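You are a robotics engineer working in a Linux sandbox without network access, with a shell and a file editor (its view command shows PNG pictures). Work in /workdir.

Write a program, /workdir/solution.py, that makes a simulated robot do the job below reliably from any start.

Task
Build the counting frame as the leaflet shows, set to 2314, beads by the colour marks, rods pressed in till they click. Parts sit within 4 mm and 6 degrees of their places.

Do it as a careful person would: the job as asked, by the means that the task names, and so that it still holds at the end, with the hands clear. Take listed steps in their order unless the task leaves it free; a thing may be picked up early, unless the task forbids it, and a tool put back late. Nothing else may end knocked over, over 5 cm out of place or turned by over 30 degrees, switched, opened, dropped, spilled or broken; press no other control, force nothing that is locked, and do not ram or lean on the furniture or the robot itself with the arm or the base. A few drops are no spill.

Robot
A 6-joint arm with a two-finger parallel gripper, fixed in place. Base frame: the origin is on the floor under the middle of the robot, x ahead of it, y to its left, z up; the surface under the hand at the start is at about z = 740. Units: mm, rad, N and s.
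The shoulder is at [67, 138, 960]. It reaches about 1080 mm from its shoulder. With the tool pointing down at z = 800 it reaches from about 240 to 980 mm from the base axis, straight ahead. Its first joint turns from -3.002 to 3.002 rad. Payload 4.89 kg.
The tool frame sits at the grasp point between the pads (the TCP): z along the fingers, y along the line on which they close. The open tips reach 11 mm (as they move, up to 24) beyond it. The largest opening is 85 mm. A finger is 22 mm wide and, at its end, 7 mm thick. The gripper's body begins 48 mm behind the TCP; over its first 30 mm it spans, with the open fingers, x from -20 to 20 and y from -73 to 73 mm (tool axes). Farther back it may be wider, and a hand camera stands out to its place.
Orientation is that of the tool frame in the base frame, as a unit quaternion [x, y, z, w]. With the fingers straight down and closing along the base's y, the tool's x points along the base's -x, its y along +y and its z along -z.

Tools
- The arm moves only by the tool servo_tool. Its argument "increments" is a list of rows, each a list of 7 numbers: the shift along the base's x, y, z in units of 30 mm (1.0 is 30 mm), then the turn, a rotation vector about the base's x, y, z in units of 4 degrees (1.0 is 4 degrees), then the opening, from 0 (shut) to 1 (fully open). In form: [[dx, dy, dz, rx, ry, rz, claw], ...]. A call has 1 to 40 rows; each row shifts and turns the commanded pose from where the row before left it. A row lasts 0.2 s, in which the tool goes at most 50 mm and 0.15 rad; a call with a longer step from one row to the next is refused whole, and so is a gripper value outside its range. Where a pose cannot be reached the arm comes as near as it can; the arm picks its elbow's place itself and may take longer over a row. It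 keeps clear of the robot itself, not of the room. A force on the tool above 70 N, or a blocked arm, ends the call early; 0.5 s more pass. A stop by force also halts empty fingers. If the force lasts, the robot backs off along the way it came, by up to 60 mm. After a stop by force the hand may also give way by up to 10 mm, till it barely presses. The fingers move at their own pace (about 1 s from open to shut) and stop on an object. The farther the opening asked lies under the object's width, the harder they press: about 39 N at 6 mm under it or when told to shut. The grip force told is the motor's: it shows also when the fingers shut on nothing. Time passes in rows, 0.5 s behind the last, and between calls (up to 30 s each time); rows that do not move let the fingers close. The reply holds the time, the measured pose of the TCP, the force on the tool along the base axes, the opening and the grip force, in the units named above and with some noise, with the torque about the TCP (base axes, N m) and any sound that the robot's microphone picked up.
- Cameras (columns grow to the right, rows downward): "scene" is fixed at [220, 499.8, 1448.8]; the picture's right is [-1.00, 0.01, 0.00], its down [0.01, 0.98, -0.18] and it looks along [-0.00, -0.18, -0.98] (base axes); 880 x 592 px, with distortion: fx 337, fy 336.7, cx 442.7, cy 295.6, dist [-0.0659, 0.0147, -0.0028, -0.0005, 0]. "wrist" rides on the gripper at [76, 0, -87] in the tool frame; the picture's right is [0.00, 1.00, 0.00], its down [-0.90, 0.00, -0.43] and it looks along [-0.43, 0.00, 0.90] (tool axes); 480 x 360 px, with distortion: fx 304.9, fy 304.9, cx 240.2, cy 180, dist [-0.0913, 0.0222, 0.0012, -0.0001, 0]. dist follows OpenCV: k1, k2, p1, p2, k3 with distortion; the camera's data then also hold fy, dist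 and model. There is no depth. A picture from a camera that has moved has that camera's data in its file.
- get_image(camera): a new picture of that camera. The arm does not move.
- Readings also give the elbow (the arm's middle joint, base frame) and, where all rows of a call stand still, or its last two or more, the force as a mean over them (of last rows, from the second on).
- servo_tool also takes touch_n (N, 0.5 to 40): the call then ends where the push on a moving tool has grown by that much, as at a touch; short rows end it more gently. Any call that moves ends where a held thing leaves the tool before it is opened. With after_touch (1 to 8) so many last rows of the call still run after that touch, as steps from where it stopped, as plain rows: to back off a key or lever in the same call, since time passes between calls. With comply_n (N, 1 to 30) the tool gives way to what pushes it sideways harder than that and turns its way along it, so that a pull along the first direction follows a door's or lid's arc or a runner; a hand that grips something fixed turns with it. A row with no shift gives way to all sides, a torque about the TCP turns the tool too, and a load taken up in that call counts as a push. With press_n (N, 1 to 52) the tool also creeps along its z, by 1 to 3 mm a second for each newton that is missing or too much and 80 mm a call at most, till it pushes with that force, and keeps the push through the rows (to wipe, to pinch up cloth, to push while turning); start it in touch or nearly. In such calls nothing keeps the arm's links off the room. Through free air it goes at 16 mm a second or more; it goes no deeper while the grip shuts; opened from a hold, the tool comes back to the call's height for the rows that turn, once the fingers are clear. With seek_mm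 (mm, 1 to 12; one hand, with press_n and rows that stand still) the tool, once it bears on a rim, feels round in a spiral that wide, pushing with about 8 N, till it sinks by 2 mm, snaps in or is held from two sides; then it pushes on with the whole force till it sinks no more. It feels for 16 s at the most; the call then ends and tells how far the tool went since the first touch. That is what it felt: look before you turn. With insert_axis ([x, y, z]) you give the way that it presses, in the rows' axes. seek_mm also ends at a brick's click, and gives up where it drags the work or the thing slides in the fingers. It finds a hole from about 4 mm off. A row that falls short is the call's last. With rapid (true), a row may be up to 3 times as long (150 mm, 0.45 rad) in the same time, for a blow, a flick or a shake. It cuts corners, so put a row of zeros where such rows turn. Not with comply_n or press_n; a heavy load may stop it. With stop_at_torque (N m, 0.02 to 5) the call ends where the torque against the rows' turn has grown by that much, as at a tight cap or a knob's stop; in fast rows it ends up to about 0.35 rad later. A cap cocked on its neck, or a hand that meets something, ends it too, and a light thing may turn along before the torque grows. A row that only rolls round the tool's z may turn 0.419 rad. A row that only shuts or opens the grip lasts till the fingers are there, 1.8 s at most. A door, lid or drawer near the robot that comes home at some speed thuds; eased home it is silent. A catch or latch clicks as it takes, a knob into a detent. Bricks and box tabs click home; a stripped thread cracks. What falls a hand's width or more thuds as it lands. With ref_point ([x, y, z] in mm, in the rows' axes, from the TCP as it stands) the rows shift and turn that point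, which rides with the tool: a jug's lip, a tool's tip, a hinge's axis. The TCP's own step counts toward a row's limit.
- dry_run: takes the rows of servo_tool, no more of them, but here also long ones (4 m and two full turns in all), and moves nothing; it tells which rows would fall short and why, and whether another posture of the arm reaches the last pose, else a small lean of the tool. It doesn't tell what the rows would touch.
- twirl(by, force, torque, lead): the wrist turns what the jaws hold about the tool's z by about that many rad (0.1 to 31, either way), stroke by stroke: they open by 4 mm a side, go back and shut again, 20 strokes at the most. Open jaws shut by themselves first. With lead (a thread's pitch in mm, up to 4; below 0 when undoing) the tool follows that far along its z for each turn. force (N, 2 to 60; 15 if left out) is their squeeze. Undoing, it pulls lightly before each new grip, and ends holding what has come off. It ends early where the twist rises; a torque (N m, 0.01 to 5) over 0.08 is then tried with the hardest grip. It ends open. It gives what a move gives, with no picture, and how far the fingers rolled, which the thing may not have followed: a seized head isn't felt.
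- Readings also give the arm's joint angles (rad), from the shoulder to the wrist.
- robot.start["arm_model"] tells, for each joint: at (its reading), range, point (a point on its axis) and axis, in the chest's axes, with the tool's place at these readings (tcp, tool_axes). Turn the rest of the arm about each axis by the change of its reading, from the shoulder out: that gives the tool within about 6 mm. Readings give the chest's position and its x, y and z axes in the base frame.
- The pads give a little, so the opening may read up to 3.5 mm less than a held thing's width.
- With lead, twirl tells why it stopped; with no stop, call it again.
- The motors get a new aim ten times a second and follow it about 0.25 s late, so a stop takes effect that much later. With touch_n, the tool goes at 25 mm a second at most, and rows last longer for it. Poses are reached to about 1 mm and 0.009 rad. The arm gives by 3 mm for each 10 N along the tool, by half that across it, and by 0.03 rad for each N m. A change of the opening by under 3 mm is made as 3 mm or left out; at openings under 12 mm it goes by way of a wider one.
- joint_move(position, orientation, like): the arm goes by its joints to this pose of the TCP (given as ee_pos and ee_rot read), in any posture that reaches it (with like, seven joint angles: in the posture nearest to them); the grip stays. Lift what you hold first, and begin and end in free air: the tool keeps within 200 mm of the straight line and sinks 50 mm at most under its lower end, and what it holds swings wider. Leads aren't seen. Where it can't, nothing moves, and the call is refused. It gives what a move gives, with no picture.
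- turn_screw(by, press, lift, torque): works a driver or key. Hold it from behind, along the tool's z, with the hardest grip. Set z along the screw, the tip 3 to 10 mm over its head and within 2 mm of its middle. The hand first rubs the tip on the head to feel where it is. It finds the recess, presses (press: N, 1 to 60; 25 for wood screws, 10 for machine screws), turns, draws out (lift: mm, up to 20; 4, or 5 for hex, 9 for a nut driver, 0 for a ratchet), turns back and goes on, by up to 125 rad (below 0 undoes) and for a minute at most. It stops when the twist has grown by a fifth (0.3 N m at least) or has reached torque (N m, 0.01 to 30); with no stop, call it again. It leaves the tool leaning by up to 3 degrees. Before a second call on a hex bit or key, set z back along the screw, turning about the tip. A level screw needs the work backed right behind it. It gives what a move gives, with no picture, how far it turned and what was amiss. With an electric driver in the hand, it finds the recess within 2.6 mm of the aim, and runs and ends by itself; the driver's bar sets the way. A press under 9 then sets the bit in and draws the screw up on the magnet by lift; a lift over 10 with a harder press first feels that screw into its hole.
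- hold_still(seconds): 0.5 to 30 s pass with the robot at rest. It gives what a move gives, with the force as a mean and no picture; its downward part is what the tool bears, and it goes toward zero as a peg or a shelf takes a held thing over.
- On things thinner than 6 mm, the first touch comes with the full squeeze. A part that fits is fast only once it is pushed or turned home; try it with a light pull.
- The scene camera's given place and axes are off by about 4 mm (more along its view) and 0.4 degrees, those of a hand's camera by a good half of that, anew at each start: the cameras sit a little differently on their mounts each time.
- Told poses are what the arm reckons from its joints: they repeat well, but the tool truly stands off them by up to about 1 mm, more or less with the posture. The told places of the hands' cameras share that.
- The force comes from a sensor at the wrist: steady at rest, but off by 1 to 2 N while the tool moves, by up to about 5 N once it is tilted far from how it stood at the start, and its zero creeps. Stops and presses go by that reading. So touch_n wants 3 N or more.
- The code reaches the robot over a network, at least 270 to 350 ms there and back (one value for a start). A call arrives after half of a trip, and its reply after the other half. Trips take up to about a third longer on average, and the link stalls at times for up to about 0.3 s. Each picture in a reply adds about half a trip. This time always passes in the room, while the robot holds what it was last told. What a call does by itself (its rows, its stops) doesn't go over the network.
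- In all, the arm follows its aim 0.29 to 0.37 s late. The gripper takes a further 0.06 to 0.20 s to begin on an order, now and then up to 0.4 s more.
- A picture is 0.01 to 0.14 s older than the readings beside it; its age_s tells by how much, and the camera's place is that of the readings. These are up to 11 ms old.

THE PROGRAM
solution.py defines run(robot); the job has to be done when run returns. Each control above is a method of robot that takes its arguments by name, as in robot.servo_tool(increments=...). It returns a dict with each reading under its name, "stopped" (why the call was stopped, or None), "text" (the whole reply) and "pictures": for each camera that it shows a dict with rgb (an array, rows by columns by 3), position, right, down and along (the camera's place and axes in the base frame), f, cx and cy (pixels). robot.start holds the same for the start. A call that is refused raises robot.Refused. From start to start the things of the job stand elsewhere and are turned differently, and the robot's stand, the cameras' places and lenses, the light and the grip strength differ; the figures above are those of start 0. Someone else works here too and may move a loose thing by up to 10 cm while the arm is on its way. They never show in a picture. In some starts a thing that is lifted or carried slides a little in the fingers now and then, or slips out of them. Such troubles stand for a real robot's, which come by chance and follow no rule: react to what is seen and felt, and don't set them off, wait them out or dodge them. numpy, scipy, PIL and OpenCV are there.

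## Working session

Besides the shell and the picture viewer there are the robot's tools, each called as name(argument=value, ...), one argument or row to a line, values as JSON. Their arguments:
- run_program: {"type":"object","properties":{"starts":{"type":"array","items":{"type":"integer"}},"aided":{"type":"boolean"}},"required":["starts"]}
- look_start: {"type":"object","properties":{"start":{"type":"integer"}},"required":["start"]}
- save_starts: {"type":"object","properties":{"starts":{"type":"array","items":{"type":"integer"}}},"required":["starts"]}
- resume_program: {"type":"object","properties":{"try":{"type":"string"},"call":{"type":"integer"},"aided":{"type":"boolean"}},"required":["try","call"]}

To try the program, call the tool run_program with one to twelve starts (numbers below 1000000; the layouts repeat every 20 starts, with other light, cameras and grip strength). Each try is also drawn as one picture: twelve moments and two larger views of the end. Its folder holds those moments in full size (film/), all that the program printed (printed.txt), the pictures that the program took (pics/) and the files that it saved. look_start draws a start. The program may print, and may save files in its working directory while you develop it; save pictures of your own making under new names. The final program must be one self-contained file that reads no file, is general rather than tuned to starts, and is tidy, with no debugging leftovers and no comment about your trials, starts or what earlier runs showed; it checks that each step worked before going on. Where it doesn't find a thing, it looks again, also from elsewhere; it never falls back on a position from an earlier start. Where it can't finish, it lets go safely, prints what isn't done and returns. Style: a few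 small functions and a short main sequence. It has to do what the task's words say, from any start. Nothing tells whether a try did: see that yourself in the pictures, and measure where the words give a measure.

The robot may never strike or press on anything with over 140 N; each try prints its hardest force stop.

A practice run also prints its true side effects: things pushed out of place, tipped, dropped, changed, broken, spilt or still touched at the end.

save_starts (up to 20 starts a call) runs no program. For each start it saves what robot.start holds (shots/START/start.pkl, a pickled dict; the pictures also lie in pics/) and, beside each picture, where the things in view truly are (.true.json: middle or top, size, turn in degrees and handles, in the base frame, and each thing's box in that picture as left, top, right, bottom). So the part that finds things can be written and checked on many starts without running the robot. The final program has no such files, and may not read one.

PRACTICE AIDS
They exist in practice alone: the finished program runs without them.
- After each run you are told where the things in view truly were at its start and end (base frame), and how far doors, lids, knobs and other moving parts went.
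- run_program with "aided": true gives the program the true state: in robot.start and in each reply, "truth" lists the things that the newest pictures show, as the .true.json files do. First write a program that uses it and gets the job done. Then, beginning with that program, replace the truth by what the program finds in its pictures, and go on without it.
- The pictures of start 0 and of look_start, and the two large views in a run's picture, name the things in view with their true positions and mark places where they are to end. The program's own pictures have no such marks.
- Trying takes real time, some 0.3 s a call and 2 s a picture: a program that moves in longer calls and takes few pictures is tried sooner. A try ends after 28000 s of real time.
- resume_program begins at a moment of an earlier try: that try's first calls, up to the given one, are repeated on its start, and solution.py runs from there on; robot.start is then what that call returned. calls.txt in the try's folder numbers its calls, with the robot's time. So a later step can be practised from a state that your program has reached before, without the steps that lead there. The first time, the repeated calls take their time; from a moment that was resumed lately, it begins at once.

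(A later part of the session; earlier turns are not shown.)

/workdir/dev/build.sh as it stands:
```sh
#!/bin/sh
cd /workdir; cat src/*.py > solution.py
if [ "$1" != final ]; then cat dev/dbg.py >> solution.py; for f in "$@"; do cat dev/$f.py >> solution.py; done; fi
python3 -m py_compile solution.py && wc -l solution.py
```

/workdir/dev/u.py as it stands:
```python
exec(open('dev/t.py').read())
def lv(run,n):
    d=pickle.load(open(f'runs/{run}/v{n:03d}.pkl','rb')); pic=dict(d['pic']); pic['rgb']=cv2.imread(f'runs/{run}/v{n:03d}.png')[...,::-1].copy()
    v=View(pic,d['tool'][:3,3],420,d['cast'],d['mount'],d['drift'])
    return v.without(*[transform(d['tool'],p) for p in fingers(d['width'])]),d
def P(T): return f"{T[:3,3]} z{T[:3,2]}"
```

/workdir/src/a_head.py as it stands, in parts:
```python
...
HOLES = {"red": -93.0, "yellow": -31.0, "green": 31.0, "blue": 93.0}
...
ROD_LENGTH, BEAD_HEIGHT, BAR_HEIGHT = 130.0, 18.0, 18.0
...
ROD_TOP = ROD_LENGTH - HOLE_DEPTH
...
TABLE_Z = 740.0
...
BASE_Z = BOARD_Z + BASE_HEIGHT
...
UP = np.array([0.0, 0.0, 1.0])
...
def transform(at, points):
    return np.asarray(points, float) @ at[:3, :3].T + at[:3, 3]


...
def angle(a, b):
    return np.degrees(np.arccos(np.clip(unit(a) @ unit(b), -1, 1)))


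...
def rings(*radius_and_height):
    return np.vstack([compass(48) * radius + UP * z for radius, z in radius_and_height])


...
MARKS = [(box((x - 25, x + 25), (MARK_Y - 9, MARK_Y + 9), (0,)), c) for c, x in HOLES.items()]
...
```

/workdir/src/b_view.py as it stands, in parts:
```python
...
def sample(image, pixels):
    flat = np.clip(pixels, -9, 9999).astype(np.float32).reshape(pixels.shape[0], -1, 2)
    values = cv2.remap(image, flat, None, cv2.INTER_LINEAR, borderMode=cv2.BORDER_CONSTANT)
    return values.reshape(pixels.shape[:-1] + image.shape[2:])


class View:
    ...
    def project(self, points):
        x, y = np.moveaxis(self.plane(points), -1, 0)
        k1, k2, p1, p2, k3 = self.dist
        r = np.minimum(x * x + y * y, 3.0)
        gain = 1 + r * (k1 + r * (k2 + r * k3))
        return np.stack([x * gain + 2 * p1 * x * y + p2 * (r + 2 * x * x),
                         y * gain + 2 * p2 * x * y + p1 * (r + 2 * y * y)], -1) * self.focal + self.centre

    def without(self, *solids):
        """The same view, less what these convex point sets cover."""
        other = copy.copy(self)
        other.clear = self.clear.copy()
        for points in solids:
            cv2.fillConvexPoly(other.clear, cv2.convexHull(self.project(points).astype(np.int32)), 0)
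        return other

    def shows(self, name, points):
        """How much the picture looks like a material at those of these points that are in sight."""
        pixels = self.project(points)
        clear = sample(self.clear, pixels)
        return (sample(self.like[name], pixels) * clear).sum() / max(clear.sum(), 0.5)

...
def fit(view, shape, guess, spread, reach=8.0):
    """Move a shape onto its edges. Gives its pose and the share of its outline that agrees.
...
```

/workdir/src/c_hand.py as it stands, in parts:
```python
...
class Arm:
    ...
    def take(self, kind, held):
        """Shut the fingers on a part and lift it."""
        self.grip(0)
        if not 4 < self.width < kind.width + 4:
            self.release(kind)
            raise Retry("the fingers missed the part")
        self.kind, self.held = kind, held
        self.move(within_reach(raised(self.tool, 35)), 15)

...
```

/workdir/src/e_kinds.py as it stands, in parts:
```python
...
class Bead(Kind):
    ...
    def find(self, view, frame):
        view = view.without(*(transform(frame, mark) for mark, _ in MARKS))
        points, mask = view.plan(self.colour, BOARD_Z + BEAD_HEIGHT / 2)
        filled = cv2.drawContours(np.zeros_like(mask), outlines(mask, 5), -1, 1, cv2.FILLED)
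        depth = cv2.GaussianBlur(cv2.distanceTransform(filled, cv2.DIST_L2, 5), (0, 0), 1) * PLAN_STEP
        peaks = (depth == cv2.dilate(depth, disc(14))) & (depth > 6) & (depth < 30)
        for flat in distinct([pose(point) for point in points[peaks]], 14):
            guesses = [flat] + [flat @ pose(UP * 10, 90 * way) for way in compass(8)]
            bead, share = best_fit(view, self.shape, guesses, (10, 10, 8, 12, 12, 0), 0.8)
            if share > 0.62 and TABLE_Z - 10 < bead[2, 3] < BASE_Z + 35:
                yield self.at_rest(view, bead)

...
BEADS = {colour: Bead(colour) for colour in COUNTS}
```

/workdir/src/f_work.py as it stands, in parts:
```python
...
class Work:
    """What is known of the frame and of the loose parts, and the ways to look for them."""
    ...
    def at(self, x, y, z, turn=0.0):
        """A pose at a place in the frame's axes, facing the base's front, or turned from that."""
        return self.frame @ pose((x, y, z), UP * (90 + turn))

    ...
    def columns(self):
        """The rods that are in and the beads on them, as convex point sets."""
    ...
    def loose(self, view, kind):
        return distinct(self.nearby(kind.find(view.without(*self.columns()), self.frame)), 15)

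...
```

View /workdir/dev/a.png

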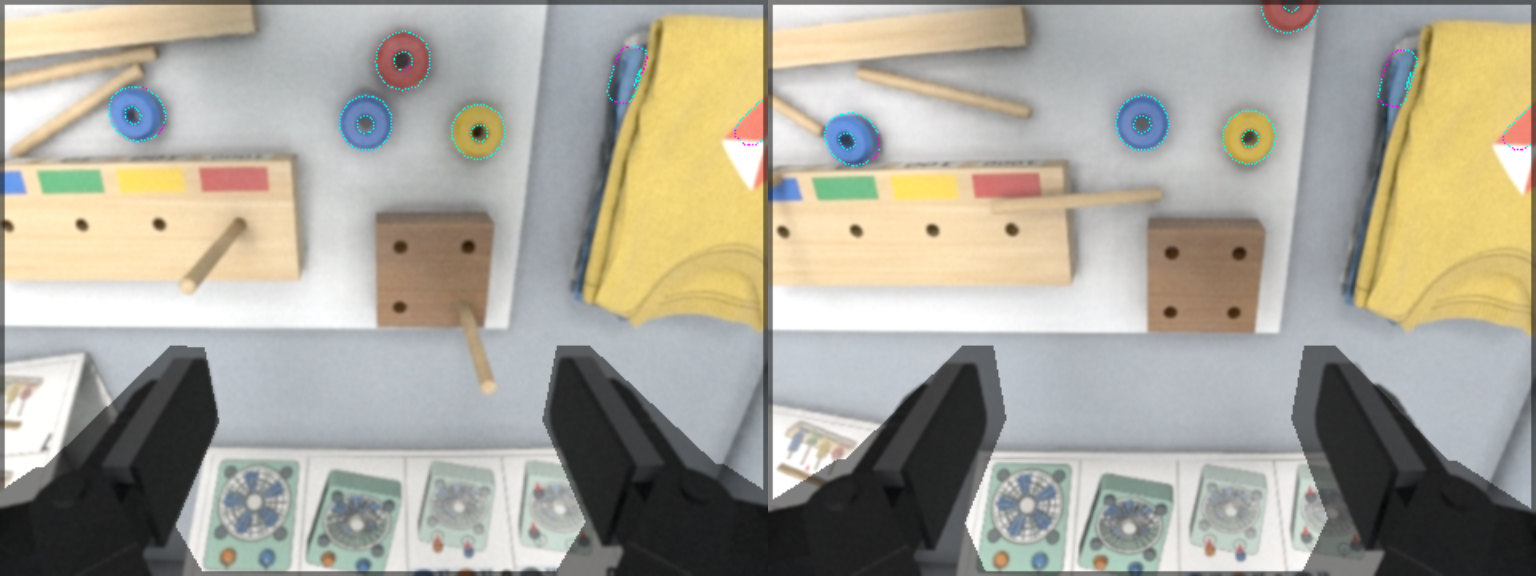

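```bash
cd /workdir; cat > dev/t16.py <<'E'
exec(open('dev/u.py').read())
def one(s):
    out=[]; run=f'010_start{s}'
    ns=sorted(int(f[-7:-4]) for f in glob.glob(f'runs/{run}/v*.png'))
    for n in ns[7:]:
        v,d=lv(run,n)
        if d['held'] is not None or d['tool'][2,3]<950: continue
        w=Work(None); w.frame=d['frame']; w.stacks=d['stacks']
        T=[t for t in d['truth'] if t['name']=='counting bead']
        vv=v.without(*w.columns(),*(transform(w.frame, m) for m,_ in MARKS))
        for c,k in BEADS.items():
            for b in w.loose(v,k):
                t=min(T,key=lambda t:np.linalg.norm(np.array(t['centre'])-b[:3,3]))
                e=np.linalg.norm((b[:3,3]-t['centre'])[:2])
                pts=transform(b,rings((13,8),(13,-8),(16,0)))
                out.append((s,n,c,e,t['tilt'],angle(b[:3,2],UP),fit(vv,k.shape,b,(10,10,8,12,12,0))[1],vv.shows(c,pts),sample(vv.clear,vv.project(pts)).mean()))
    return out
if __name__=='__main__':
    from multiprocessing import Pool
    cv2.setNumThreads(1)
    R=sum(Pool(2).map(one,(1,3,4,5,7,8,11,12,13,16,18)),[]); pickle.dump(R,open('dev/beads.pkl','wb'))
    A=np.array([r[3:] for r in R]); good=A[:,0]<20
    for name,m in (('flat',good&(np.minimum(A[:,1],180-A[:,1])<30)),('edge',good&(np.minimum(A[:,1],180-A[:,1])>=30)),('false',~good)):
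        print(name,m.sum())
        for j,l in ((3,'share'),(4,'fill'),(5,'seen')): print('  ',l,np.percentile(A[m,j],[0,1,5,25,50,75,95,100]))
    for r in R:
        if (r[3]>=20 and r[7]>0.6) or (r[3]<20 and r[7]<0.8): print(r[:3],np.array(r[3:]))
E
timeout 550 python3 dev/t16.py
```

```text
flat 2981
   share [0.71 0.81 0.92 1.   1.   1.   1.   1.  ]
   fill [0.41 0.84 0.99 1.   1.   1.   1.   1.  ]
   seen [0.29 0.39 0.5  1.   1.   1.   1.   1.  ]
edge 25
   share [0.74 0.74 0.74 0.78 0.83 0.87 0.89 0.99]
   fill [0.76 0.77 0.78 0.84 0.93 1.   1.   1.  ]
   seen [0.54 0.58 0.71 1.   1.   1.   1.   1.  ]
false 179
   share [0.56 0.59 0.62 0.66 0.71 0.77 0.85 1.  ]
   fill [0.35 0.36 0.39 0.49 0.63 0.75 0.99 1.  ]
   seen [0.25 0.27 0.33 0.51 0.72 1.   1.   1.  ]
(1, 56, 'red') [182.18   0.    62.72   0.68   0.74   0.53]
(1, 89, 'red') [189.43   0.    47.84   0.62   0.74   0.59]
(1, 107, 'blue') [75.19  0.   59.32  0.82  0.64  0.6 ]
(1, 113, 'blue') [90.71  0.   13.59  0.82  0.99  0.29]
(1, 135, 'blue') [88.06  0.   15.62  0.78  0.97  0.36]
(1, 155, 'yellow') [ 87.63   0.   110.59   0.62   0.67   1.  ]
(1, 157, 'blue') [93.64  0.    8.55  0.75  0.96  0.33]
(1, 196, 'blue') [116.49   0.    53.87   0.75   0.65   1.  ]
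(1, 207, 'blue') [112.79   0.   124.88   0.68   0.61   1.  ]
(1, 218, 'red') [219.3    0.    48.33   0.68   0.77   0.55]
(3, 42, 'red') [212.64   0.    24.91   0.71   0.91   0.41]
(3, 53, 'red') [212.6    0.    49.02   0.79   0.72   0.53]
(3, 69, 'red') [204.76   0.    59.81   0.75   0.63   0.5 ]
(3, 85, 'red') [212.16   0.    95.62   0.68   0.78   0.41]
(3, 179, 'blue') [117.17   0.    51.76   0.68   0.66   1.  ]
(3, 192, 'red') [211.87   0.    66.57   0.83   0.63   0.39]
(4, 19, 'yellow') [171.68   0.    66.82   0.85   0.83   0.55]
(4, 21, 'yellow') [0.27 0.   0.   1.   0.72 1.  ]
(4, 56, 'red') [213.03   0.    66.23   0.68   0.79   0.61]
(4, 73, 'red') [215.54   0.    46.14   0.7    0.82   0.64]
(4, 89, 'red') [215.66   0.    45.89   0.69   0.83   0.68]
(4, 97, 'green') [27.5   0.    0.    1.    0.98  0.37]
(4, 101, 'yellow') [172.2    0.    70.55   0.95   0.83   0.48]
(4, 103, 'yellow') [0.33 0.   0.   1.   0.71 1.  ]
(4, 115, 'blue') [116.32   0.    75.48   0.8    0.89   0.58]
(4, 125, 'yellow') [0.16 0.   0.   1.   0.72 1.  ]
(4, 137, 'blue') [121.24   0.    62.32   0.75   0.85   0.78]
(4, 147, 'yellow') [0.13 0.   0.   1.   0.75 1.  ]
(4, 159, 'blue') [122.82   0.     9.94   0.79   0.87   0.64]
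(4, 198, 'blue') [115.71   0.    54.96   0.68   0.63   1.  ]
(4, 211, 'blue') [123.28  90.    54.62   0.68   0.66   1.  ]
(4, 222, 'red') [221.62   0.    45.16   0.76   0.84   0.6 ]
(4, 226, 'yellow') [  0.5  180.     0.     1.     0.41   1.  ]
(5, 34, 'red') [202.55   0.    67.39   0.7    0.76   0.5 ]
(5, 51, 'red') [201.87   0.    65.48   0.74   0.73   0.51]
(5, 70, 'red') [201.7    0.    64.31   0.78   0.72   0.5 ]
(5, 86, 'red') [200.41   0.    62.11   0.78   0.64   0.52]
(5, 176, 'blue') [112.81   0.   122.21   0.67   0.62   1.  ]
(5, 182, 'yellow') [280.48   0.    91.96   0.79   0.69   0.51]
(5, 182, 'blue') [115.6    0.   126.02   0.69   0.6    1.  ]
(5, 184, 'yellow') [ 0.84 90.   92.43  0.78  0.76  0.72]
(5, 184, 'blue') [123.92   0.    56.69   0.68   0.65   1.  ]
(5, 195, 'red') [212.57   0.    64.97   0.78   0.72   0.49]
(7, 19, 'blue') [166.77   0.    96.74   0.56   0.61   0.5 ]
(7, 42, 'red') [189.99   0.    74.84   0.63   0.88   0.55]
(7, 52, 'red') [199.85   0.    45.85   0.62   0.82   0.53]
(7, 69, 'red') [196.81   0.    51.53   0.78   0.7    0.48]
(7, 86, 'red') [198.59   0.    47.74   0.62   0.78   0.56]
(7, 167, 'blue') [122.71   0.    48.44   0.72   0.66   1.  ]
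(7, 178, 'blue') [119.05   0.    48.56   0.63   0.66   1.  ]
(8, 21, 'yellow') [0.86 0.   0.   1.   0.75 1.  ]
(8, 39, 'red') [186.19   0.    64.96   0.69   0.74   0.48]
(8, 50, 'red') [189.96   0.    60.43   0.79   0.68   0.53]
(8, 86, 'red') [197.98   0.    48.69   0.79   0.76   0.51]
(8, 113, 'yellow') [0.85 0.   0.   1.   0.73 1.  ]
(8, 119, 'blue') [83.85  0.   59.73  0.74  0.61  0.73]
(8, 125, 'blue') [103.49   0.     0.     0.67   0.96   0.42]
(8, 137, 'yellow') [0.65 0.   0.   1.   0.73 1.  ]
(8, 143, 'blue') [83.71  0.   60.24  0.69  0.61  0.74]
(8, 149, 'blue') [98.73  0.    0.    0.73  0.99  0.25]
(8, 190, 'blue') [122.27   0.    53.06   0.71   0.64   1.  ]
(8, 203, 'blue') [123.64   0.    50.95   0.71   0.66   1.  ]
(8, 214, 'red') [210.55   0.    59.89   0.79   0.66   0.49]
(8, 218, 'yellow') [ 1.92 90.   93.27  0.79  0.78  1.  ]
(11, 21, 'yellow') [0.89 0.   0.   1.   0.68 1.  ]
(11, 34, 'red') [212.23   0.    64.81   0.76   0.73   0.51]
(11, 53, 'red') [212.28   0.    62.96   0.74   0.73   0.49]
(11, 70, 'red') [212.96   0.    67.55   0.71   0.77   0.52]
(11, 89, 'red') [210.64   0.    62.86   0.73   0.7    0.53]
(11, 101, 'yellow') [0.68 0.   0.   1.   0.69 1.  ]
(11, 113, 'blue') [126.8    0.    13.97   0.77   0.99   0.25]
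(11, 123, 'yellow') [0.91 0.   0.   1.   0.67 1.  ]
(11, 135, 'blue') [118.04   0.    81.17   0.71   0.91   0.33]
(11, 145, 'yellow') [0.84 0.   0.   1.   0.7  1.  ]
(11, 157, 'blue') [130.78   0.     0.     0.71   0.99   0.28]
(11, 190, 'blue') [116.16   0.    58.16   0.67   0.63   1.  ]
(11, 212, 'red') [218.02   0.    50.75   0.71   0.72   0.5 ]
(12, 36, 'red') [196.23   0.    59.87   0.78   0.61   0.48]
(12, 52, 'red') [196.31   0.    60.14   0.79   0.62   0.53]
(12, 69, 'red') [205.05   0.    50.29   0.77   0.74   0.42]
(12, 86, 'red') [196.89   0.    61.03   0.74   0.68   0.53]
(12, 94, 'green') [22.5   0.    0.    1.    1.    0.58]
(12, 102, 'green') [21.85  0.    6.61  1.    1.    0.78]
(12, 136, 'blue') [108.53   0.     8.42   0.75   0.99   0.28]
(12, 148, 'green') [24.9   0.    0.    0.96  0.99  0.55]
(12, 198, 'blue') [123.53   0.    53.32   0.69   0.64   1.  ]
(12, 209, 'blue') [126.43   0.    50.52   0.76   0.66   1.  ]
(12, 220, 'red') [212.63   0.    62.46   0.7    0.72   0.53]
(13, 36, 'red') [201.66   0.    62.58   0.79   0.7    0.49]
(13, 53, 'red') [202.47   0.    65.18   0.79   0.75   0.51]
(13, 70, 'red') [201.73   0.    62.46   0.76   0.76   0.53]
(13, 89, 'red') [210.34   0.    47.55   0.66   0.81   0.5 ]
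(13, 111, 'yellow') [108.26   0.   110.66   0.68   0.66   1.  ]
(13, 135, 'blue') [111.57   0.    88.28   0.6    0.96   0.35]
(13, 151, 'blue') [94.26  0.   60.1   0.76  0.63  0.65]
(13, 157, 'blue') [115.61   0.    11.21   0.78   0.95   0.4 ]
(13, 196, 'blue') [103.27   0.    53.76   0.75   0.66   1.  ]
(13, 209, 'blue') [100.53   0.    57.18   0.67   0.66   1.  ]
(13, 219, 'red') [201.88   0.    61.62   0.75   0.63   0.53]
(16, 21, 'yellow') [0.68 0.   0.   1.   0.77 1.  ]
(16, 55, 'red') [219.19   0.    46.86   0.68   0.78   0.56]
(16, 71, 'red') [218.76   0.    46.65   0.65   0.75   0.57]
(16, 88, 'red') [213.23   0.    67.94   0.75   0.8    0.55]
(16, 111, 'yellow') [0.43 0.   0.   1.   0.79 1.  ]
(16, 142, 'blue') [127.59   0.     8.6    0.75   0.99   0.3 ]
(16, 180, 'blue') [115.38   0.    56.15   0.71   0.6    1.  ]
(16, 191, 'blue') [123.77   0.    50.22   0.7    0.66   1.  ]
(16, 201, 'red') [213.33   0.    66.41   0.77   0.79   0.54]
(18, 21, 'yellow') [0.36 0.   0.   1.   0.72 1.  ]
(18, 34, 'red') [210.48   0.    61.46   0.79   0.63   0.5 ]
(18, 40, 'red') [209.6    0.    64.98   0.63   0.74   0.58]
(18, 53, 'red') [211.2    0.    62.62   0.75   0.69   0.53]
(18, 69, 'red') [216.9    0.    52.22   0.76   0.65   0.49]
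(18, 86, 'red') [212.41   0.    63.16   0.68   0.7    0.52]
(18, 92, 'green') [23.14  0.    0.    1.    1.    0.33]
(18, 98, 'yellow') [0.51 0.   0.   1.   0.75 1.  ]
(18, 112, 'blue') [122.98   0.    18.85   0.89   0.97   0.35]
(18, 124, 'yellow') [0.2  0.   0.   1.   0.72 1.  ]
(18, 142, 'green') [23.58  0.    0.    1.    1.    0.35]
(18, 150, 'yellow') [0.24 0.   0.   1.   0.72 1.  ]
(18, 164, 'blue') [126.17   0.    10.85   0.82   0.97   0.33]
(18, 204, 'blue') [114.24   0.   119.99   0.67   0.62   1.  ]
(18, 215, 'blue') [123.04   0.    57.19   0.69   0.67   1.  ]
(18, 226, 'red') [218.83   0.    48.27   0.74   0.71   0.51]
(18, 230, 'yellow') [0.86 0.   0.   1.   0.79 0.94]
```

```bash
cd /workdir; python3 - <<'E'
s=open('src/e_kinds.py').read()
s=s.replace("""        view = view.without(*(transform(frame, mark) for mark, _ in MARKS))
""","""        view = view.without(*(transform(frame, mark) for mark, colour in MARKS if colour == self.colour))
""")
s=s.replace("""            if share > 0.62 and TABLE_Z - 10 < bead[2, 3] < BASE_Z + 35:
""","""            inside = view.project(transform(bead, rings((13, -8), (16, 0), (13, 8))))
            filled = sample(view.like[self.colour] * view.clear, inside).mean()
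            if share > 0.62 and share + filled > 1.48 and TABLE_Z - 10 < bead[2, 3] < BASE_Z + 35:
""")
open('src/e_kinds.py','w').write(s)
s=open('src/c_hand.py').read()
s=s.replace("if not 4 < self.width < kind.width + 4:","if not 0.4 * kind.width < self.width < kind.width + 4:")
open('src/c_hand.py','w').write(s)
E
timeout 550 python3 dev/t16.py | head -40; dev/build.sh drop
```

```text
flat 2847
   share [0.71 0.81 0.92 1.   1.   1.   1.   1.  ]
   fill [0.67 0.84 0.99 1.   1.   1.   1.   1.  ]
   seen [0.48 0.51 0.74 1.   1.   1.   1.   1.  ]
edge 23
   share [0.74 0.74 0.74 0.77 0.85 0.87 0.89 0.99]
   fill [0.78 0.78 0.8  0.84 0.93 1.   1.   1.  ]
   seen [0.71 0.73 0.83 1.   1.   1.   1.   1.  ]
false 3
   share [0.96 0.96 0.97 0.98 1.   1.   1.   1.  ]
   fill [0.99 0.99 0.99 0.99 1.   1.   1.   1.  ]
   seen [0.55 0.55 0.55 0.57 0.58 0.68 0.76 0.78]
(4, 21, 'yellow') [0.27 0.   0.   1.   0.72 1.  ]
(4, 103, 'yellow') [0.33 0.   0.   1.   0.71 1.  ]
(4, 125, 'yellow') [0.16 0.   0.   1.   0.72 1.  ]
(4, 147, 'yellow') [0.13 0.   0.   1.   0.75 1.  ]
(8, 21, 'yellow') [0.86 0.   0.   1.   0.75 1.  ]
(8, 113, 'yellow') [0.85 0.   0.   1.   0.73 1.  ]
(8, 137, 'yellow') [0.65 0.   0.   1.   0.73 1.  ]
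(8, 218, 'yellow') [ 1.92 90.   93.27  0.79  0.78  1.  ]
(11, 21, 'yellow') [0.89 0.   0.   1.   0.68 1.  ]
(11, 101, 'yellow') [0.68 0.   0.   1.   0.69 1.  ]
(11, 123, 'yellow') [0.91 0.   0.   1.   0.67 1.  ]
(11, 145, 'yellow') [0.84 0.   0.   1.   0.7  1.  ]
(12, 94, 'green') [22.5   0.    0.    1.    1.    0.58]
(12, 102, 'green') [21.85  0.    6.61  1.    1.    0.78]
(12, 148, 'green') [24.9   0.    0.    0.96  0.99  0.55]
(16, 21, 'yellow') [0.68 0.   0.   1.   0.77 1.  ]
(16, 111, 'yellow') [0.43 0.   0.   1.   0.79 1.  ]
(18, 21, 'yellow') [0.36 0.   0.   1.   0.72 1.  ]
(18, 98, 'yellow') [0.51 0.   0.   1.   0.75 1.  ]
(18, 124, 'yellow') [0.2  0.   0.   1.   0.72 1.  ]
(18, 150, 'yellow') [0.24 0.   0.   1.   0.72 1.  ]
(18, 230, 'yellow') [0.86 0.   0.   1.   0.79 0.94]
1204 solution.py
```

run_program(
  starts=[14,53,2,9],
  aided=true,
)

```text
start 14: the program ran to its end; ended at 470 s after 237 calls; force stops 0; side effects: none; picture: runs/013_start14/film.png
truly, at the start (base frame, mm): counting bead middle [806.0, 389.0, 757.0], turned -45.0 degrees; counting bead middle [309.0, 593.0, 757.0], turned 22.0 degrees; counting bead middle [850.0, 214.0, 749.0], turned 119.0 degrees; counting bead middle [390.0, 666.0, 757.0], turned 69.0 degrees; counting bead middle [661.0, 251.0, 757.0], turned -45.0 degrees; counting bead middle [902.0, 290.0, 751.0], turned -174.0 degrees; counting bead middle [437.0, 567.0, 757.0], turned -45.0 degrees; counting bead middle [836.0, 126.0, 749.0], turned 94.0 degrees; counting bead middle [387.0, 508.0, 757.0], turned -45.0 degrees; counting bead middle [735.0, 318.0, 757.0], turned -45.0 degrees; top bar middle [530.0, 389.0, 757.0], turned -42.0 degrees; wooden rod middle [451.0, 686.0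, 821.0], turned -135.0 degrees; wooden rod middle [488.0, 723.0, 821.0], turned -135.0 degrees; wooden rod middle [488.0, 649.0, 821.0], turned -135.0 degrees; wooden rod middle [525.0, 686.0, 821.0], turned -135.0 degrees; yellow t-shirt middle [271.0, 780.0, 792.0], its own corners (two of the hem, then the upper outer ends) [[331.0, 876.0, 795.0], [382.0, 821.0, 789.0], [338.0, 753.0, 791.0], [248.0, 846.0, 792.0]], the middle of its top edge [348.0, 861.0, 791.0], 27% lying open
truly, at the end (base frame, mm): counting bead middle [806.0, 389.0, 757.0], turned -45.0 degrees; counting bead middle [560.0, 550.0, 789.0], turned -75.0 degrees; counting bead middle [850.0, 214.0, 749.0], turned 119.0 degrees; counting bead middle [390.0, 666.0, 757.0], turned 69.0 degrees; counting bead middle [661.0, 251.0, 757.0], turned -45.0 degrees; counting bead middle [903.0, 289.0, 751.0], turned -173.0 degrees; counting bead middle [437.0, 567.0, 757.0], turned -45.0 degrees; counting bead middle [836.0, 126.0, 749.0], turned 94.0 degrees; counting bead middle [388.0, 508.0, 757.0], turned -45.0 degrees; counting bead middle [735.0, 318.0, 757.0], turned -45.0 degrees; top bar middle [530.0, 389.0, 757.0], turned -42.0 degrees; wooden rod middle [604.0, 506.0, 825.0], turned 135.0 degrees; wooden rod middle [692.0, 419.0, 825.0], turned -159.0 degrees; wooden rod middle [560.0, 550.0, 825.0], turned -135.0 degrees; wooden rod middle [648.0, 463.0, 825.0], turned -135.0 degrees; counting frame base middle [626.0, 484.0, 764.0], turned -45.0 degrees
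cate(kind)
                         ~~~~~~~~~~~^^^^^^
  File "solution.py", line 806, in locate
    parts = sorted(self.loose(view, kind), key=lambda at: distance(at, lead))
                   ~~~~~~~~~~^^^^^^^^^^^^
  File "solution.py", line 785, in loose
    return distinct(self.nearby(kind.find(view.without(*self.columns()), self.frame)), 15)
                                                        ~~~~~~~~~~~~^^
  File "solution.py", line 739, in columns
    for radius, height in [(7, ROD_TOP)] + [(21, BEAD_HEIGHT * count)] * (count > 0):
                                           ~~~~~~~~~~~~~~~~~~~~~~~~~~~~^~~~~~~~~~~~~
TypeError: can't multiply sequence by non-int of type 'numpy.bool'

calls 237 t 469.6 events thud@59 DROP rod@59 set_rodyellow@88:rod is not in its hole thud@146 DROP rod@146 thud@168 DROP rod@168 rescueLyingRod@169:part slipped out of the  set_rodblue@190:rod is not in its hole

start 53: the program ran to its end; ended at 469 s after 231 calls; force stops 0; side effects: none; picture: runs/013_start53/film.png
truly, at the start (base frame, mm): counting bead middle [877.0, 389.0, 757.0], turned -45.0 degrees; counting bead middle [379.0, 581.0, 757.0], turned 97.0 degrees; counting bead middle [898.0, 272.0, 757.0], turned -33.0 degrees; counting bead middle [460.0, 629.0, 757.0], turned -45.0 degrees; counting bead middle [732.0, 251.0, 757.0], turned -45.0 degrees; counting bead middle [967.0, 214.0, 749.0], turned 97.0 degrees; counting bead middle [508.0, 567.0, 757.0], turned -45.0 degrees; counting bead middle [839.0, 184.0, 757.0], turned -50.0 degrees; counting bead middle [458.0, 508.0, 757.0], turned -45.0 degrees; counting bead middle [806.0, 318.0, 757.0], turned -45.0 degrees; top bar middle [601.0, 389.0, 757.0], turned -42.0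 degrees; wooden rod middle [522.0, 686.0, 821.0], turned -135.0 degrees; wooden rod middle [559.0, 723.0, 821.0], turned -135.0 degrees; wooden rod middle [559.0, 649.0, 821.0], turned -135.0 degrees; wooden rod middle [595.0, 686.0, 821.0], turned -135.0 degrees
truly, at the end (base frame, mm): counting bead middle [877.0, 389.0, 757.0], turned -45.0 degrees; counting bead middle [632.0, 550.0, 789.0], turned 5.0 degrees; counting bead middle [898.0, 272.0, 757.0], turned -33.0 degrees; counting bead middle [460.0, 629.0, 757.0], turned -45.0 degrees; counting bead middle [732.0, 251.0, 757.0], turned -45.0 degrees; counting bead middle [967.0, 214.0, 749.0], turned 97.0 degrees; counting bead middle [508.0, 567.0, 757.0], turned -45.0 degrees; counting bead middle [839.0, 184.0, 757.0], turned -50.0 degrees; counting bead middle [458.0, 508.0, 757.0], turned -45.0 degrees; counting bead middle [806.0, 318.0, 757.0], turned -45.0 degrees; top bar middle [601.0, 389.0, 757.0], turned -42.0 degrees; wooden rod middle [675.0, 507.0, 825.0], turned -135.0 degrees; wooden rod middle [763.0, 419.0, 825.0], turned -135.0 degrees; wooden rod middle [631.0, 550.0, 825.0], turned 97.0 degrees; wooden rod middle [719.0, 463.0, 825.0], turned -135.0 degrees; counting frame base middle [697.0, 485.0, 764.0], turned -45.0 degrees
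cate(kind)
                         ~~~~~~~~~~~^^^^^^
  File "solution.py", line 806, in locate
    parts = sorted(self.loose(view, kind), key=lambda at: distance(at, lead))
                   ~~~~~~~~~~^^^^^^^^^^^^
  File "solution.py", line 785, in loose
    return distinct(self.nearby(kind.find(view.without(*self.columns()), self.frame)), 15)
                                                        ~~~~~~~~~~~~^^
  File "solution.py", line 739, in columns
    for radius, height in [(7, ROD_TOP)] + [(21, BEAD_HEIGHT * count)] * (count > 0):
                                           ~~~~~~~~~~~~~~~~~~~~~~~~~~~~^~~~~~~~~~~~~
TypeError: can't multiply sequence by non-int of type 'numpy.bool'

calls 231 t 468.8 events DROP rod@36 thud@56 DROP rod@56 rescueLyingRod@57:part slipped out of the  thud@70 DROP rod@70 rescueLyingRod@71:part slipped out of the  set_rodred@92:rod is not in its hole set_rodred@98:part has moved set_rodred@108:thing is in the fingers'

start 2: the program ran to its end; ended at 582 s after 273 calls; force stops 0; side effects: none; picture: runs/013_start2/film.png
truly, at the start (base frame, mm): counting bead middle [771.0, 495.0, 757.0], turned -45.0 degrees; counting bead middle [290.0, 679.0, 757.0], turned -45.0 degrees; counting bead middle [822.0, 299.0, 749.0], turned -36.0 degrees; counting bead middle [341.0, 745.0, 757.0], turned -131.0 degrees; counting bead middle [626.0, 357.0, 757.0], turned -45.0 degrees; counting bead middle [916.0, 354.0, 749.0], turned 40.0 degrees; counting bead middle [402.0, 673.0, 757.0], turned -45.0 degrees; counting bead middle [755.0, 235.0, 749.0], turned 111.0 degrees; counting bead middle [352.0, 614.0, 757.0], turned -45.0 degrees; counting bead middle [700.0, 424.0, 757.0], turned -45.0 degrees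; top bar middle [495.0, 495.0, 757.0], turned -42.0 degrees; wooden rod middle [416.0, 792.0, 821.0], turned -135.0 degrees; wooden rod middle [452.0, 829.0, 821.0], turned -135.0 degrees; wooden rod middle [452.0, 755.0, 821.0], turned -135.0 degrees; wooden rod middle [489.0, 792.0, 821.0], turned -135.0 degrees; yellow t-shirt middle [235.0, 886.0, 792.0], its own corners (two of the hem, then the upper outer ends) [[295.0, 982.0, 795.0], [346.0, 927.0, 789.0], [302.0, 859.0, 791.0], [212.0, 952.0, 792.0]], the middle of its top edge [312.0, 967.0, 791.0], 27% lying open
truly, at the end (base frame, mm): counting bead middle [771.0, 495.0, 757.0], turned -45.0 degrees; counting bead middle [525.0, 657.0, 789.0], turned -135.0 degrees; counting bead middle [822.0, 299.0, 749.0], turned -36.0 degrees; counting bead middle [341.0, 745.0, 757.0], turned -131.0 degrees; counting bead middle [626.0, 357.0, 757.0], turned -45.0 degrees; counting bead middle [916.0, 354.0, 749.0], turned 40.0 degrees; counting bead middle [401.0, 673.0, 757.0], turned -45.0 degrees; counting bead middle [755.0, 235.0, 749.0], turned 111.0 degrees; counting bead middle [352.0, 614.0, 757.0], turned -45.0 degrees; counting bead middle [700.0, 424.0, 757.0], turned -45.0 degrees; top bar middle [495.0, 495.0, 757.0], turned -42.0 degrees; wooden rod middle [568.0, 612.0, 825.0], turned 175.0 degrees; wooden rod middle [656.0, 525.0, 825.0], turned -135.0 degrees; wooden rod middle [525.0, 656.0, 825.0], turned 173.0 degrees; wooden rod middle [612.0, 569.0, 825.0], turned -135.0 degrees; counting frame base middle [590.0, 591.0, 764.0], turned -45.0 degrees
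cate(kind)
                         ~~~~~~~~~~~^^^^^^
  File "solution.py", line 806, in locate
    parts = sorted(self.loose(view, kind), key=lambda at: distance(at, lead))
                   ~~~~~~~~~~^^^^^^^^^^^^
  File "solution.py", line 785, in loose
    return distinct(self.nearby(kind.find(view.without(*self.columns()), self.frame)), 15)
                                                        ~~~~~~~~~~~~^^
  File "solution.py", line 739, in columns
    for radius, height in [(7, ROD_TOP)] + [(21, BEAD_HEIGHT * count)] * (count > 0):
                                           ~~~~~~~~~~~~~~~~~~~~~~~~~~~~^~~~~~~~~~~~~
TypeError: can't multiply sequence by non-int of type 'numpy.bool'

calls 273 t 580.9 events thud@31 DROP rod@31 set_rodred@58:rod is not in its hole thud@100 DROP rod@100 set_rodyellow@127:rod is not in its hole thud@138 DROP rod@138 set_rodyellow@168:rod is not in its hole set_rodyellow@174:part has moved

start 9: the program ran to its end; ended at 417 s after 208 calls; force stops 0; side effects: none; picture: runs/013_start9/film.png
truly, at the start (base frame, mm): counting bead middle [806.0, 389.0, 757.0], turned -45.0 degrees; counting bead middle [325.0, 573.0, 757.0], turned -45.0 degrees; counting bead middle [871.0, 176.0, 749.0], turned 179.0 degrees; counting bead middle [389.0, 629.0, 757.0], turned -45.0 degrees; counting bead middle [661.0, 251.0, 757.0], turned -45.0 degrees; counting bead middle [959.0, 290.0, 749.0], turned -131.0 degrees; counting bead middle [437.0, 567.0, 757.0], turned -45.0 degrees; counting bead middle [772.0, 175.0, 755.0], turned 165.0 degrees; counting bead middle [387.0, 508.0, 757.0], turned -45.0 degrees; counting bead middle [735.0, 318.0, 757.0], turned -45.0 degrees; top bar middle [530.0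, 389.0, 757.0], turned -42.0 degrees; wooden rod middle [451.0, 686.0, 821.0], turned -135.0 degrees; wooden rod middle [488.0, 723.0, 821.0], turned -135.0 degrees; wooden rod middle [488.0, 649.0, 821.0], turned -135.0 degrees; wooden rod middle [525.0, 686.0, 821.0], turned -135.0 degrees; room door lever middle [900.0, -209.0, 1021.0], turned to -0.0 degrees (shut 0.0, open 40.0)
truly, at the end (base frame, mm): counting bead middle [806.0, 389.0, 757.0], turned -45.0 degrees; counting bead middle [560.0, 550.0, 789.0], turned -135.0 degrees; counting bead middle [871.0, 176.0, 749.0], turned 179.0 degrees; counting bead middle [389.0, 629.0, 757.0], turned -45.0 degrees; counting bead middle [661.0, 251.0, 757.0], turned -45.0 degrees; counting bead middle [959.0, 290.0, 749.0], turned -131.0 degrees; counting bead middle [437.0, 567.0, 757.0], turned -45.0 degrees; counting bead middle [772.0, 175.0, 754.0], turned 165.0 degrees; counting bead middle [387.0, 508.0, 757.0], turned -45.0 degrees; counting bead middle [735.0, 318.0, 757.0], turned -45.0 degrees; top bar middle [530.0, 389.0, 757.0], turned -42.0 degrees; wooden rod middle [604.0, 506.0, 825.0], turned -135.0 degrees; wooden rod middle [692.0, 419.0, 825.0], turned -44.0 degrees; wooden rod middle [560.0, 550.0, 825.0], turned -136.0 degrees; wooden rod middle [648.0, 463.0, 825.0], turned -135.0 degrees; counting frame base middle [626.0, 485.0, 764.0], turned -45.0 degrees
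truly, parts that move: room door lever turns from 0 (shut) to 40 (open) degrees: -0 at the start, -0 to -0 on the way, -0 at the end
cate(kind)
                         ~~~~~~~~~~~^^^^^^
  File "solution.py", line 806, in locate
    parts = sorted(self.loose(view, kind), key=lambda at: distance(at, lead))
                   ~~~~~~~~~~^^^^^^^^^^^^
  File "solution.py", line 785, in loose
    return distinct(self.nearby(kind.find(view.without(*self.columns()), self.frame)), 15)
                                                        ~~~~~~~~~~~~^^
  File "solution.py", line 739, in columns
    for radius, height in [(7, ROD_TOP)] + [(21, BEAD_HEIGHT * count)] * (count > 0):
                                           ~~~~~~~~~~~~~~~~~~~~~~~~~~~~^~~~~~~~~~~~~
TypeError: can't multiply sequence by non-int of type 'numpy.bool'

calls 208 t 416.4 events thud@116 DROP rod@116 thud@139 DROP rod@139 rescueLyingRod@140:part slipped out of the  set_rodblue@161:rod is not in its hole
```

```bash
cd /workdir; python3 - <<'E'
s=open('src/f_work.py').read()
s=s.replace("""            for radius, height in [(7, ROD_TOP)] + [(21, BEAD_HEIGHT * count)] * (count > 0):
                column = rings(*((radius, z) for z in np.linspace(0, height, 12)))
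                solids.append(transform(self.at(HOLES[colour], 0, 0), column))
""","""            hole = self.at(HOLES[colour], 0, 0)
            solids.append(transform(hole, rings(*((7, z) for z in np.linspace(0, ROD_TOP, 12)))))
            if count:
                solids.append(transform(hole, rings(*((21, z) for z in np.linspace(0, BEAD_HEIGHT * count, 9)))))
""")
open('src/f_work.py','w').write(s)
E
sed -n 1,400p runs/013_start53/log.txt | grep -v "servo {'touch_n\|best_fit" | cut -c1-190 | sed -n 1,100p
```

```text
[6 12]    fit track_frame share 0.99 moved [ 0.24 -0.54  0.06] [-0.    0.   -0.34]
[6 12]    fit track_frame share 0.99 moved [ 0.   -0.01  0.05] [-0.  0. -0.]
[6 12] find_frame [] [699.19 484.22 780.11] [ -0.     0.   -44.69]
[18 35] fit_mount [] [ 1.05 -1.29 -0.13] [ 0.05 -0.07  0.06] [697.38 483.4  780.57] [ -0.     0.   -44.78]
[18 35] find_base [] 
[25 46] survey [] {'StandingRod': [(-214, 20, 40), (-266, 21, 40), (-214, 73, 40), (-267, 73, 40)], 'red': [(-293, -154, -23), (195, 61, -23)], 'yellow': [(194, -139, -31), (-270, -61, -30),
[27 53] choose_grasp [] part (-214, 22, 41) tilt 0 yaw 0 held [ 0.  0. 41.] [ 0. -0. -0.] crowd -0.0
[30 58]    fit refit share 0.84 moved [-1.6   0.1  -0.03] [-0.05 -0.01  0.  ]
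[31 61] feel [5, 5] left 0.8 err [ 0.29  0.32 -0.63]
[33 65] fetch ['StandingRod'] 9.6
[36 71] DROP rod
[37 73] measure [] RAISED Lost('the part slipped out of the fingers')
[37 73] measure_rod [] RAISED Lost('the part slipped out of the fingers')
[41 80] settle [] err [-0.51  0.09  4.07] 0.36 load 0.45
[42 85] feel [2] left 0.6 err [-0.31  0.29 -0.43]
[43 86] tap [20] None
[45 90] sticks ['LyingRod'] [((-82, -162, -12), 3)]
[47 94] sticks ['LyingRod'] [((-79, -177, -12), 12), ((-69, -8, -12), 87)]
[49 96] sticks ['LyingRod'] [((-80, -177, -12), 12)]
[49 96] choose_grasp [24] part (-80, -177, -27) tilt 0 yaw 12 held [ 0.  0. 21.] [-0.  0.  0.] crowd -0.0
[52 110] feel [] left 8.9 err [0.04 0.66 8.9 ]
[55 115] take_stick ['LyingRod'] 9.6
[56 116]    servo {} [514.8 415.1 946.1] F [-0.2, -0.4, 0.3] w 23.0  ['heard: thud']
[56 116] DROP rod
[57 118] put_down [] RAISED Lost('the part slipped out of the fingers')
[57 118] rescue ['LyingRod'] RAISED Lost('the part slipped out of the fingers')
[59 121] sticks ['LyingRod'] [((-85, -166, -12), 0)]
[61 125] sticks ['LyingRod'] [((-85, -171, -12), 6), ((-68, -7, -12), 90)]
[63 126] sticks ['LyingRod'] [((-85, -171, -12), 9), ((-43, -10, -12), 93)]
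[63 126] choose_grasp [24] part (-85, -171, -27) tilt 0 yaw 9 held [-25.  -0.  21.] [0. 0. 0.] crowd -0.0
[66 140] feel [] left 8.9 err [0.19 0.23 8.9 ]
[69 145] take_stick ['LyingRod'] 9.6
[70 147]    servo {} [500.7 402.5 946.2] F [0.4, -1.0, 0.0] w 23.7  ['heard: thud']
[70 147] DROP rod
[71 149] put_down [] RAISED Lost('the part slipped out of the fingers')
[71 149] rescue ['LyingRod'] RAISED Lost('the part slipped out of the fingers')
[73 151] sticks ['LyingRod'] [((-160, -163, -12), 15)]
[75 155] sticks ['LyingRod'] [((-149, -192, -12), 18), ((-28, -9, -12), 90), ((-65, -8, -12), 87)]
[77 157] sticks ['LyingRod'] [((-148, -191, -12), 18)]
[77 157] choose_grasp [24] part (-148, -191, -27) tilt 0 yaw 18 held [ 0.  0. 21.] [0. 0. 0.] crowd -0.0
[80 170] feel [] left 8.9 err [ 0.31 -0.15  8.9 ]
[83 175] take_stick ['LyingRod'] 9.9
[89 191] feel [3] left 10.8 err [-0.54  0.1  10.77]
[92 196] put_down [] (60, -85, 44)
[92 196] rescue ['LyingRod'] 
[92 196] set_rod ['red'] RAISED Retry('the rod is not in its hole')
[95 201] choose_grasp [] part (56, -85, -27) tilt 90 yaw -90 held [26.83  0.   57.38] [ 0. 45. -0.] crowd 8.9
[98 208]    fit refit share 0.00 moved [0. 0. 0.] [ 0. -0. -0.]
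[98 208] fetch ['LyingRod'] RAISED Retry('the part has moved')
[98 208] set_rod ['red'] RAISED Retry('the part has moved')
[103 216] choose_grasp [] part (-8, -76, -27) tilt 90 yaw 90 held [26.83  0.   57.38] [-0. 45.  0.] crowd 13.0
[106 223]    fit refit share 1.00 moved [ 0.17  0.27 -0.17] [-0.07 -0.    0.  ]
[107 227] feel [5, 5] left 4.4 err [-2.    2.69  2.85]
[108 228] fetch ['LyingRod'] RAISED Retry("something is in the fingers' way")
[108 228] set_rod ['red'] RAISED Retry("something is in the fingers' way")
[111 234] choose_grasp [] part (-8, -76, -27) tilt 90 yaw -90 held [26.83 -0.   57.38] [-0. 45.  0.] crowd 16.0
[114 241]    fit refit share 1.00 moved [ 0.29 -0.29  0.27] [-0.13 -0.01  0.  ]
[115 245] feel [5, 5] left 1.2 err [ 0.57 -0.24  1.07]
[117 248] fetch ['LyingRod'] 9.9
[121 257]    fit track_frame share 0.97 moved [0.44 0.93 0.01] [-0.   -0.    0.05]
[121 257] measure [] held [26.45 -0.18 59.3 ] [ 0.06 45.65  0.04] frame [697.49 484.65 780.25] [ -0.     0.   -44.73]
[123 263] feel [] left 14.6 err [ 0.35 -0.31 14.58]
[124 264] measure_rod [] held [26.46 -0.18 58.96] [ 0.06 45.65  0.04]
[128 269] settle [] err [-0.5   0.54  0.02] 0.52 load 0.64
[129 272] feel [3] left 3.9 err [-0.3  -0.06  3.92]
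[130 275]    servo {'press_n': 16, 'insert_axis': [0, 0, -1]} [615.  533.3 879.5] F [0.2, 0.4, 10.2] w 9.6  []
[137 288] settle [] err [0.07 0.2  1.55] 0.11 load 0.21
[138 292] feel [2] left 6.8 err [0.27 0.8  6.75]
[139 294]    servo {'press_n': 20, 'insert_axis': [0, 0, -1]} [631.7 550.9 913.9] F [-0.4, -1.4, 20.3] w 0.0  ['heard: snap']
[140 295] tap [20] 109.15446985620008
[140 295] set_rod ['red'] 
[143 301] choose_grasp [] part (-266, 21, 41) tilt 0 yaw -0 held [ 0.  0. 41.] [ 0. -0. -0.] crowd -0.0
[146 306]    fit refit share 0.78 moved [-0.29 -0.23  0.  ] [-0.12 -0.01  0.  ]
[147 309] feel [5, 5] left 1.0 err [ 0.22  0.7  -0.66]
[149 313] fetch ['StandingRod'] 9.6
[153 319]    fit track_frame share 0.99 moved [-0.62 -0.2  -0.  ] [-0.    0.   -0.06]
[153 319] measure [] held [ 1.27  0.02 41.36] [-0.03 -0.26 -0.01] frame [696.91 484.94 780.24] [ -0.     0.   -44.79]
[155 325] feel [] left 14.3 err [-0.37 -0.55 14.31]
[156 326] measure_rod [] held [ 1.54  0.02 40.67] [-0.03 -0.26 -0.01]
[160 331] settle [] err [ 0.27 -0.   -0.1 ] 0.22 load 0.43
[161 334] feel [3] left 4.2 err [ 0.67 -0.2   4.1 ]
[162 336]    servo {'press_n': 16, 'insert_axis': [0, 0, -1]} [676.7 507.8 864. ] F [0.4, -2.0, 13.1] w 9.6  ['heard: snap']
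[164 340] set_rod ['yellow'] 
[167 345] choose_grasp [] part (-213, 71, 41) tilt 0 yaw -0 held [ 0.  0. 41.] [ 0. -0.  0.] crowd 0.1
[170 348]    fit refit share 0.87 moved [ 0.37  0.   -0.07] [ 0.09 -0.01 -0.  ]
[171 352] feel [5, 5] left 0.3 err [ 0.23 -0.2   0.12]
[173 356] fetch ['StandingRod'] 9.6
[177 362]    fit track_frame share 0.99 moved [-0.05 -0.14 -0.03] [-0.    0.    0.06]
[177 362] measure [] held [ 0.64  0.28 40.86] [-0.    0.13 -0.01] frame [696.77 484.88 780.21] [ -0.     0.   -44.73]
[179 367] feel [] left 14.9 err [-0.12  0.13 14.92]
[180 369] measure_rod [] held [ 0.67  0.28 40.79] [-0.    0.13 -0.01]
[182 371] settle [] err [ 0.4  -0.27  4.1 ] 0.13 load 0.44
[183 375] feel [3] left 4.4 err [ 0.4  -0.07  4.4 ]
[184 377]    servo {'press_n': 16, 'insert_axis': [0, 0, -1]} [719.9 463.6 862. ] F [-0.4, 0.1, 9.7] w 9.6  ['heard: snap']
[186 381] set_rod ['green'] 
[189 386] choose_grasp [] part (-265, 72, 41) tilt 0 yaw -0 held [ 0. -0. 41.] [-0. -0. -0.] crowd -0.0
[192 390]    fit refit share 0.88 moved [-0.11 -0.09 -0.07] [ 0.02 -0.01 -0.  ]
[193 394] feel [5, 5] left 0.6 err [ 0.18 -0.06 -0.54]
[195 397] fetch ['StandingRod'] 9.6
[199 404]    fit track_frame share 0.98 moved [ 0.12 -0.59 -0.02] [-0.    0.   -0.01]
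```

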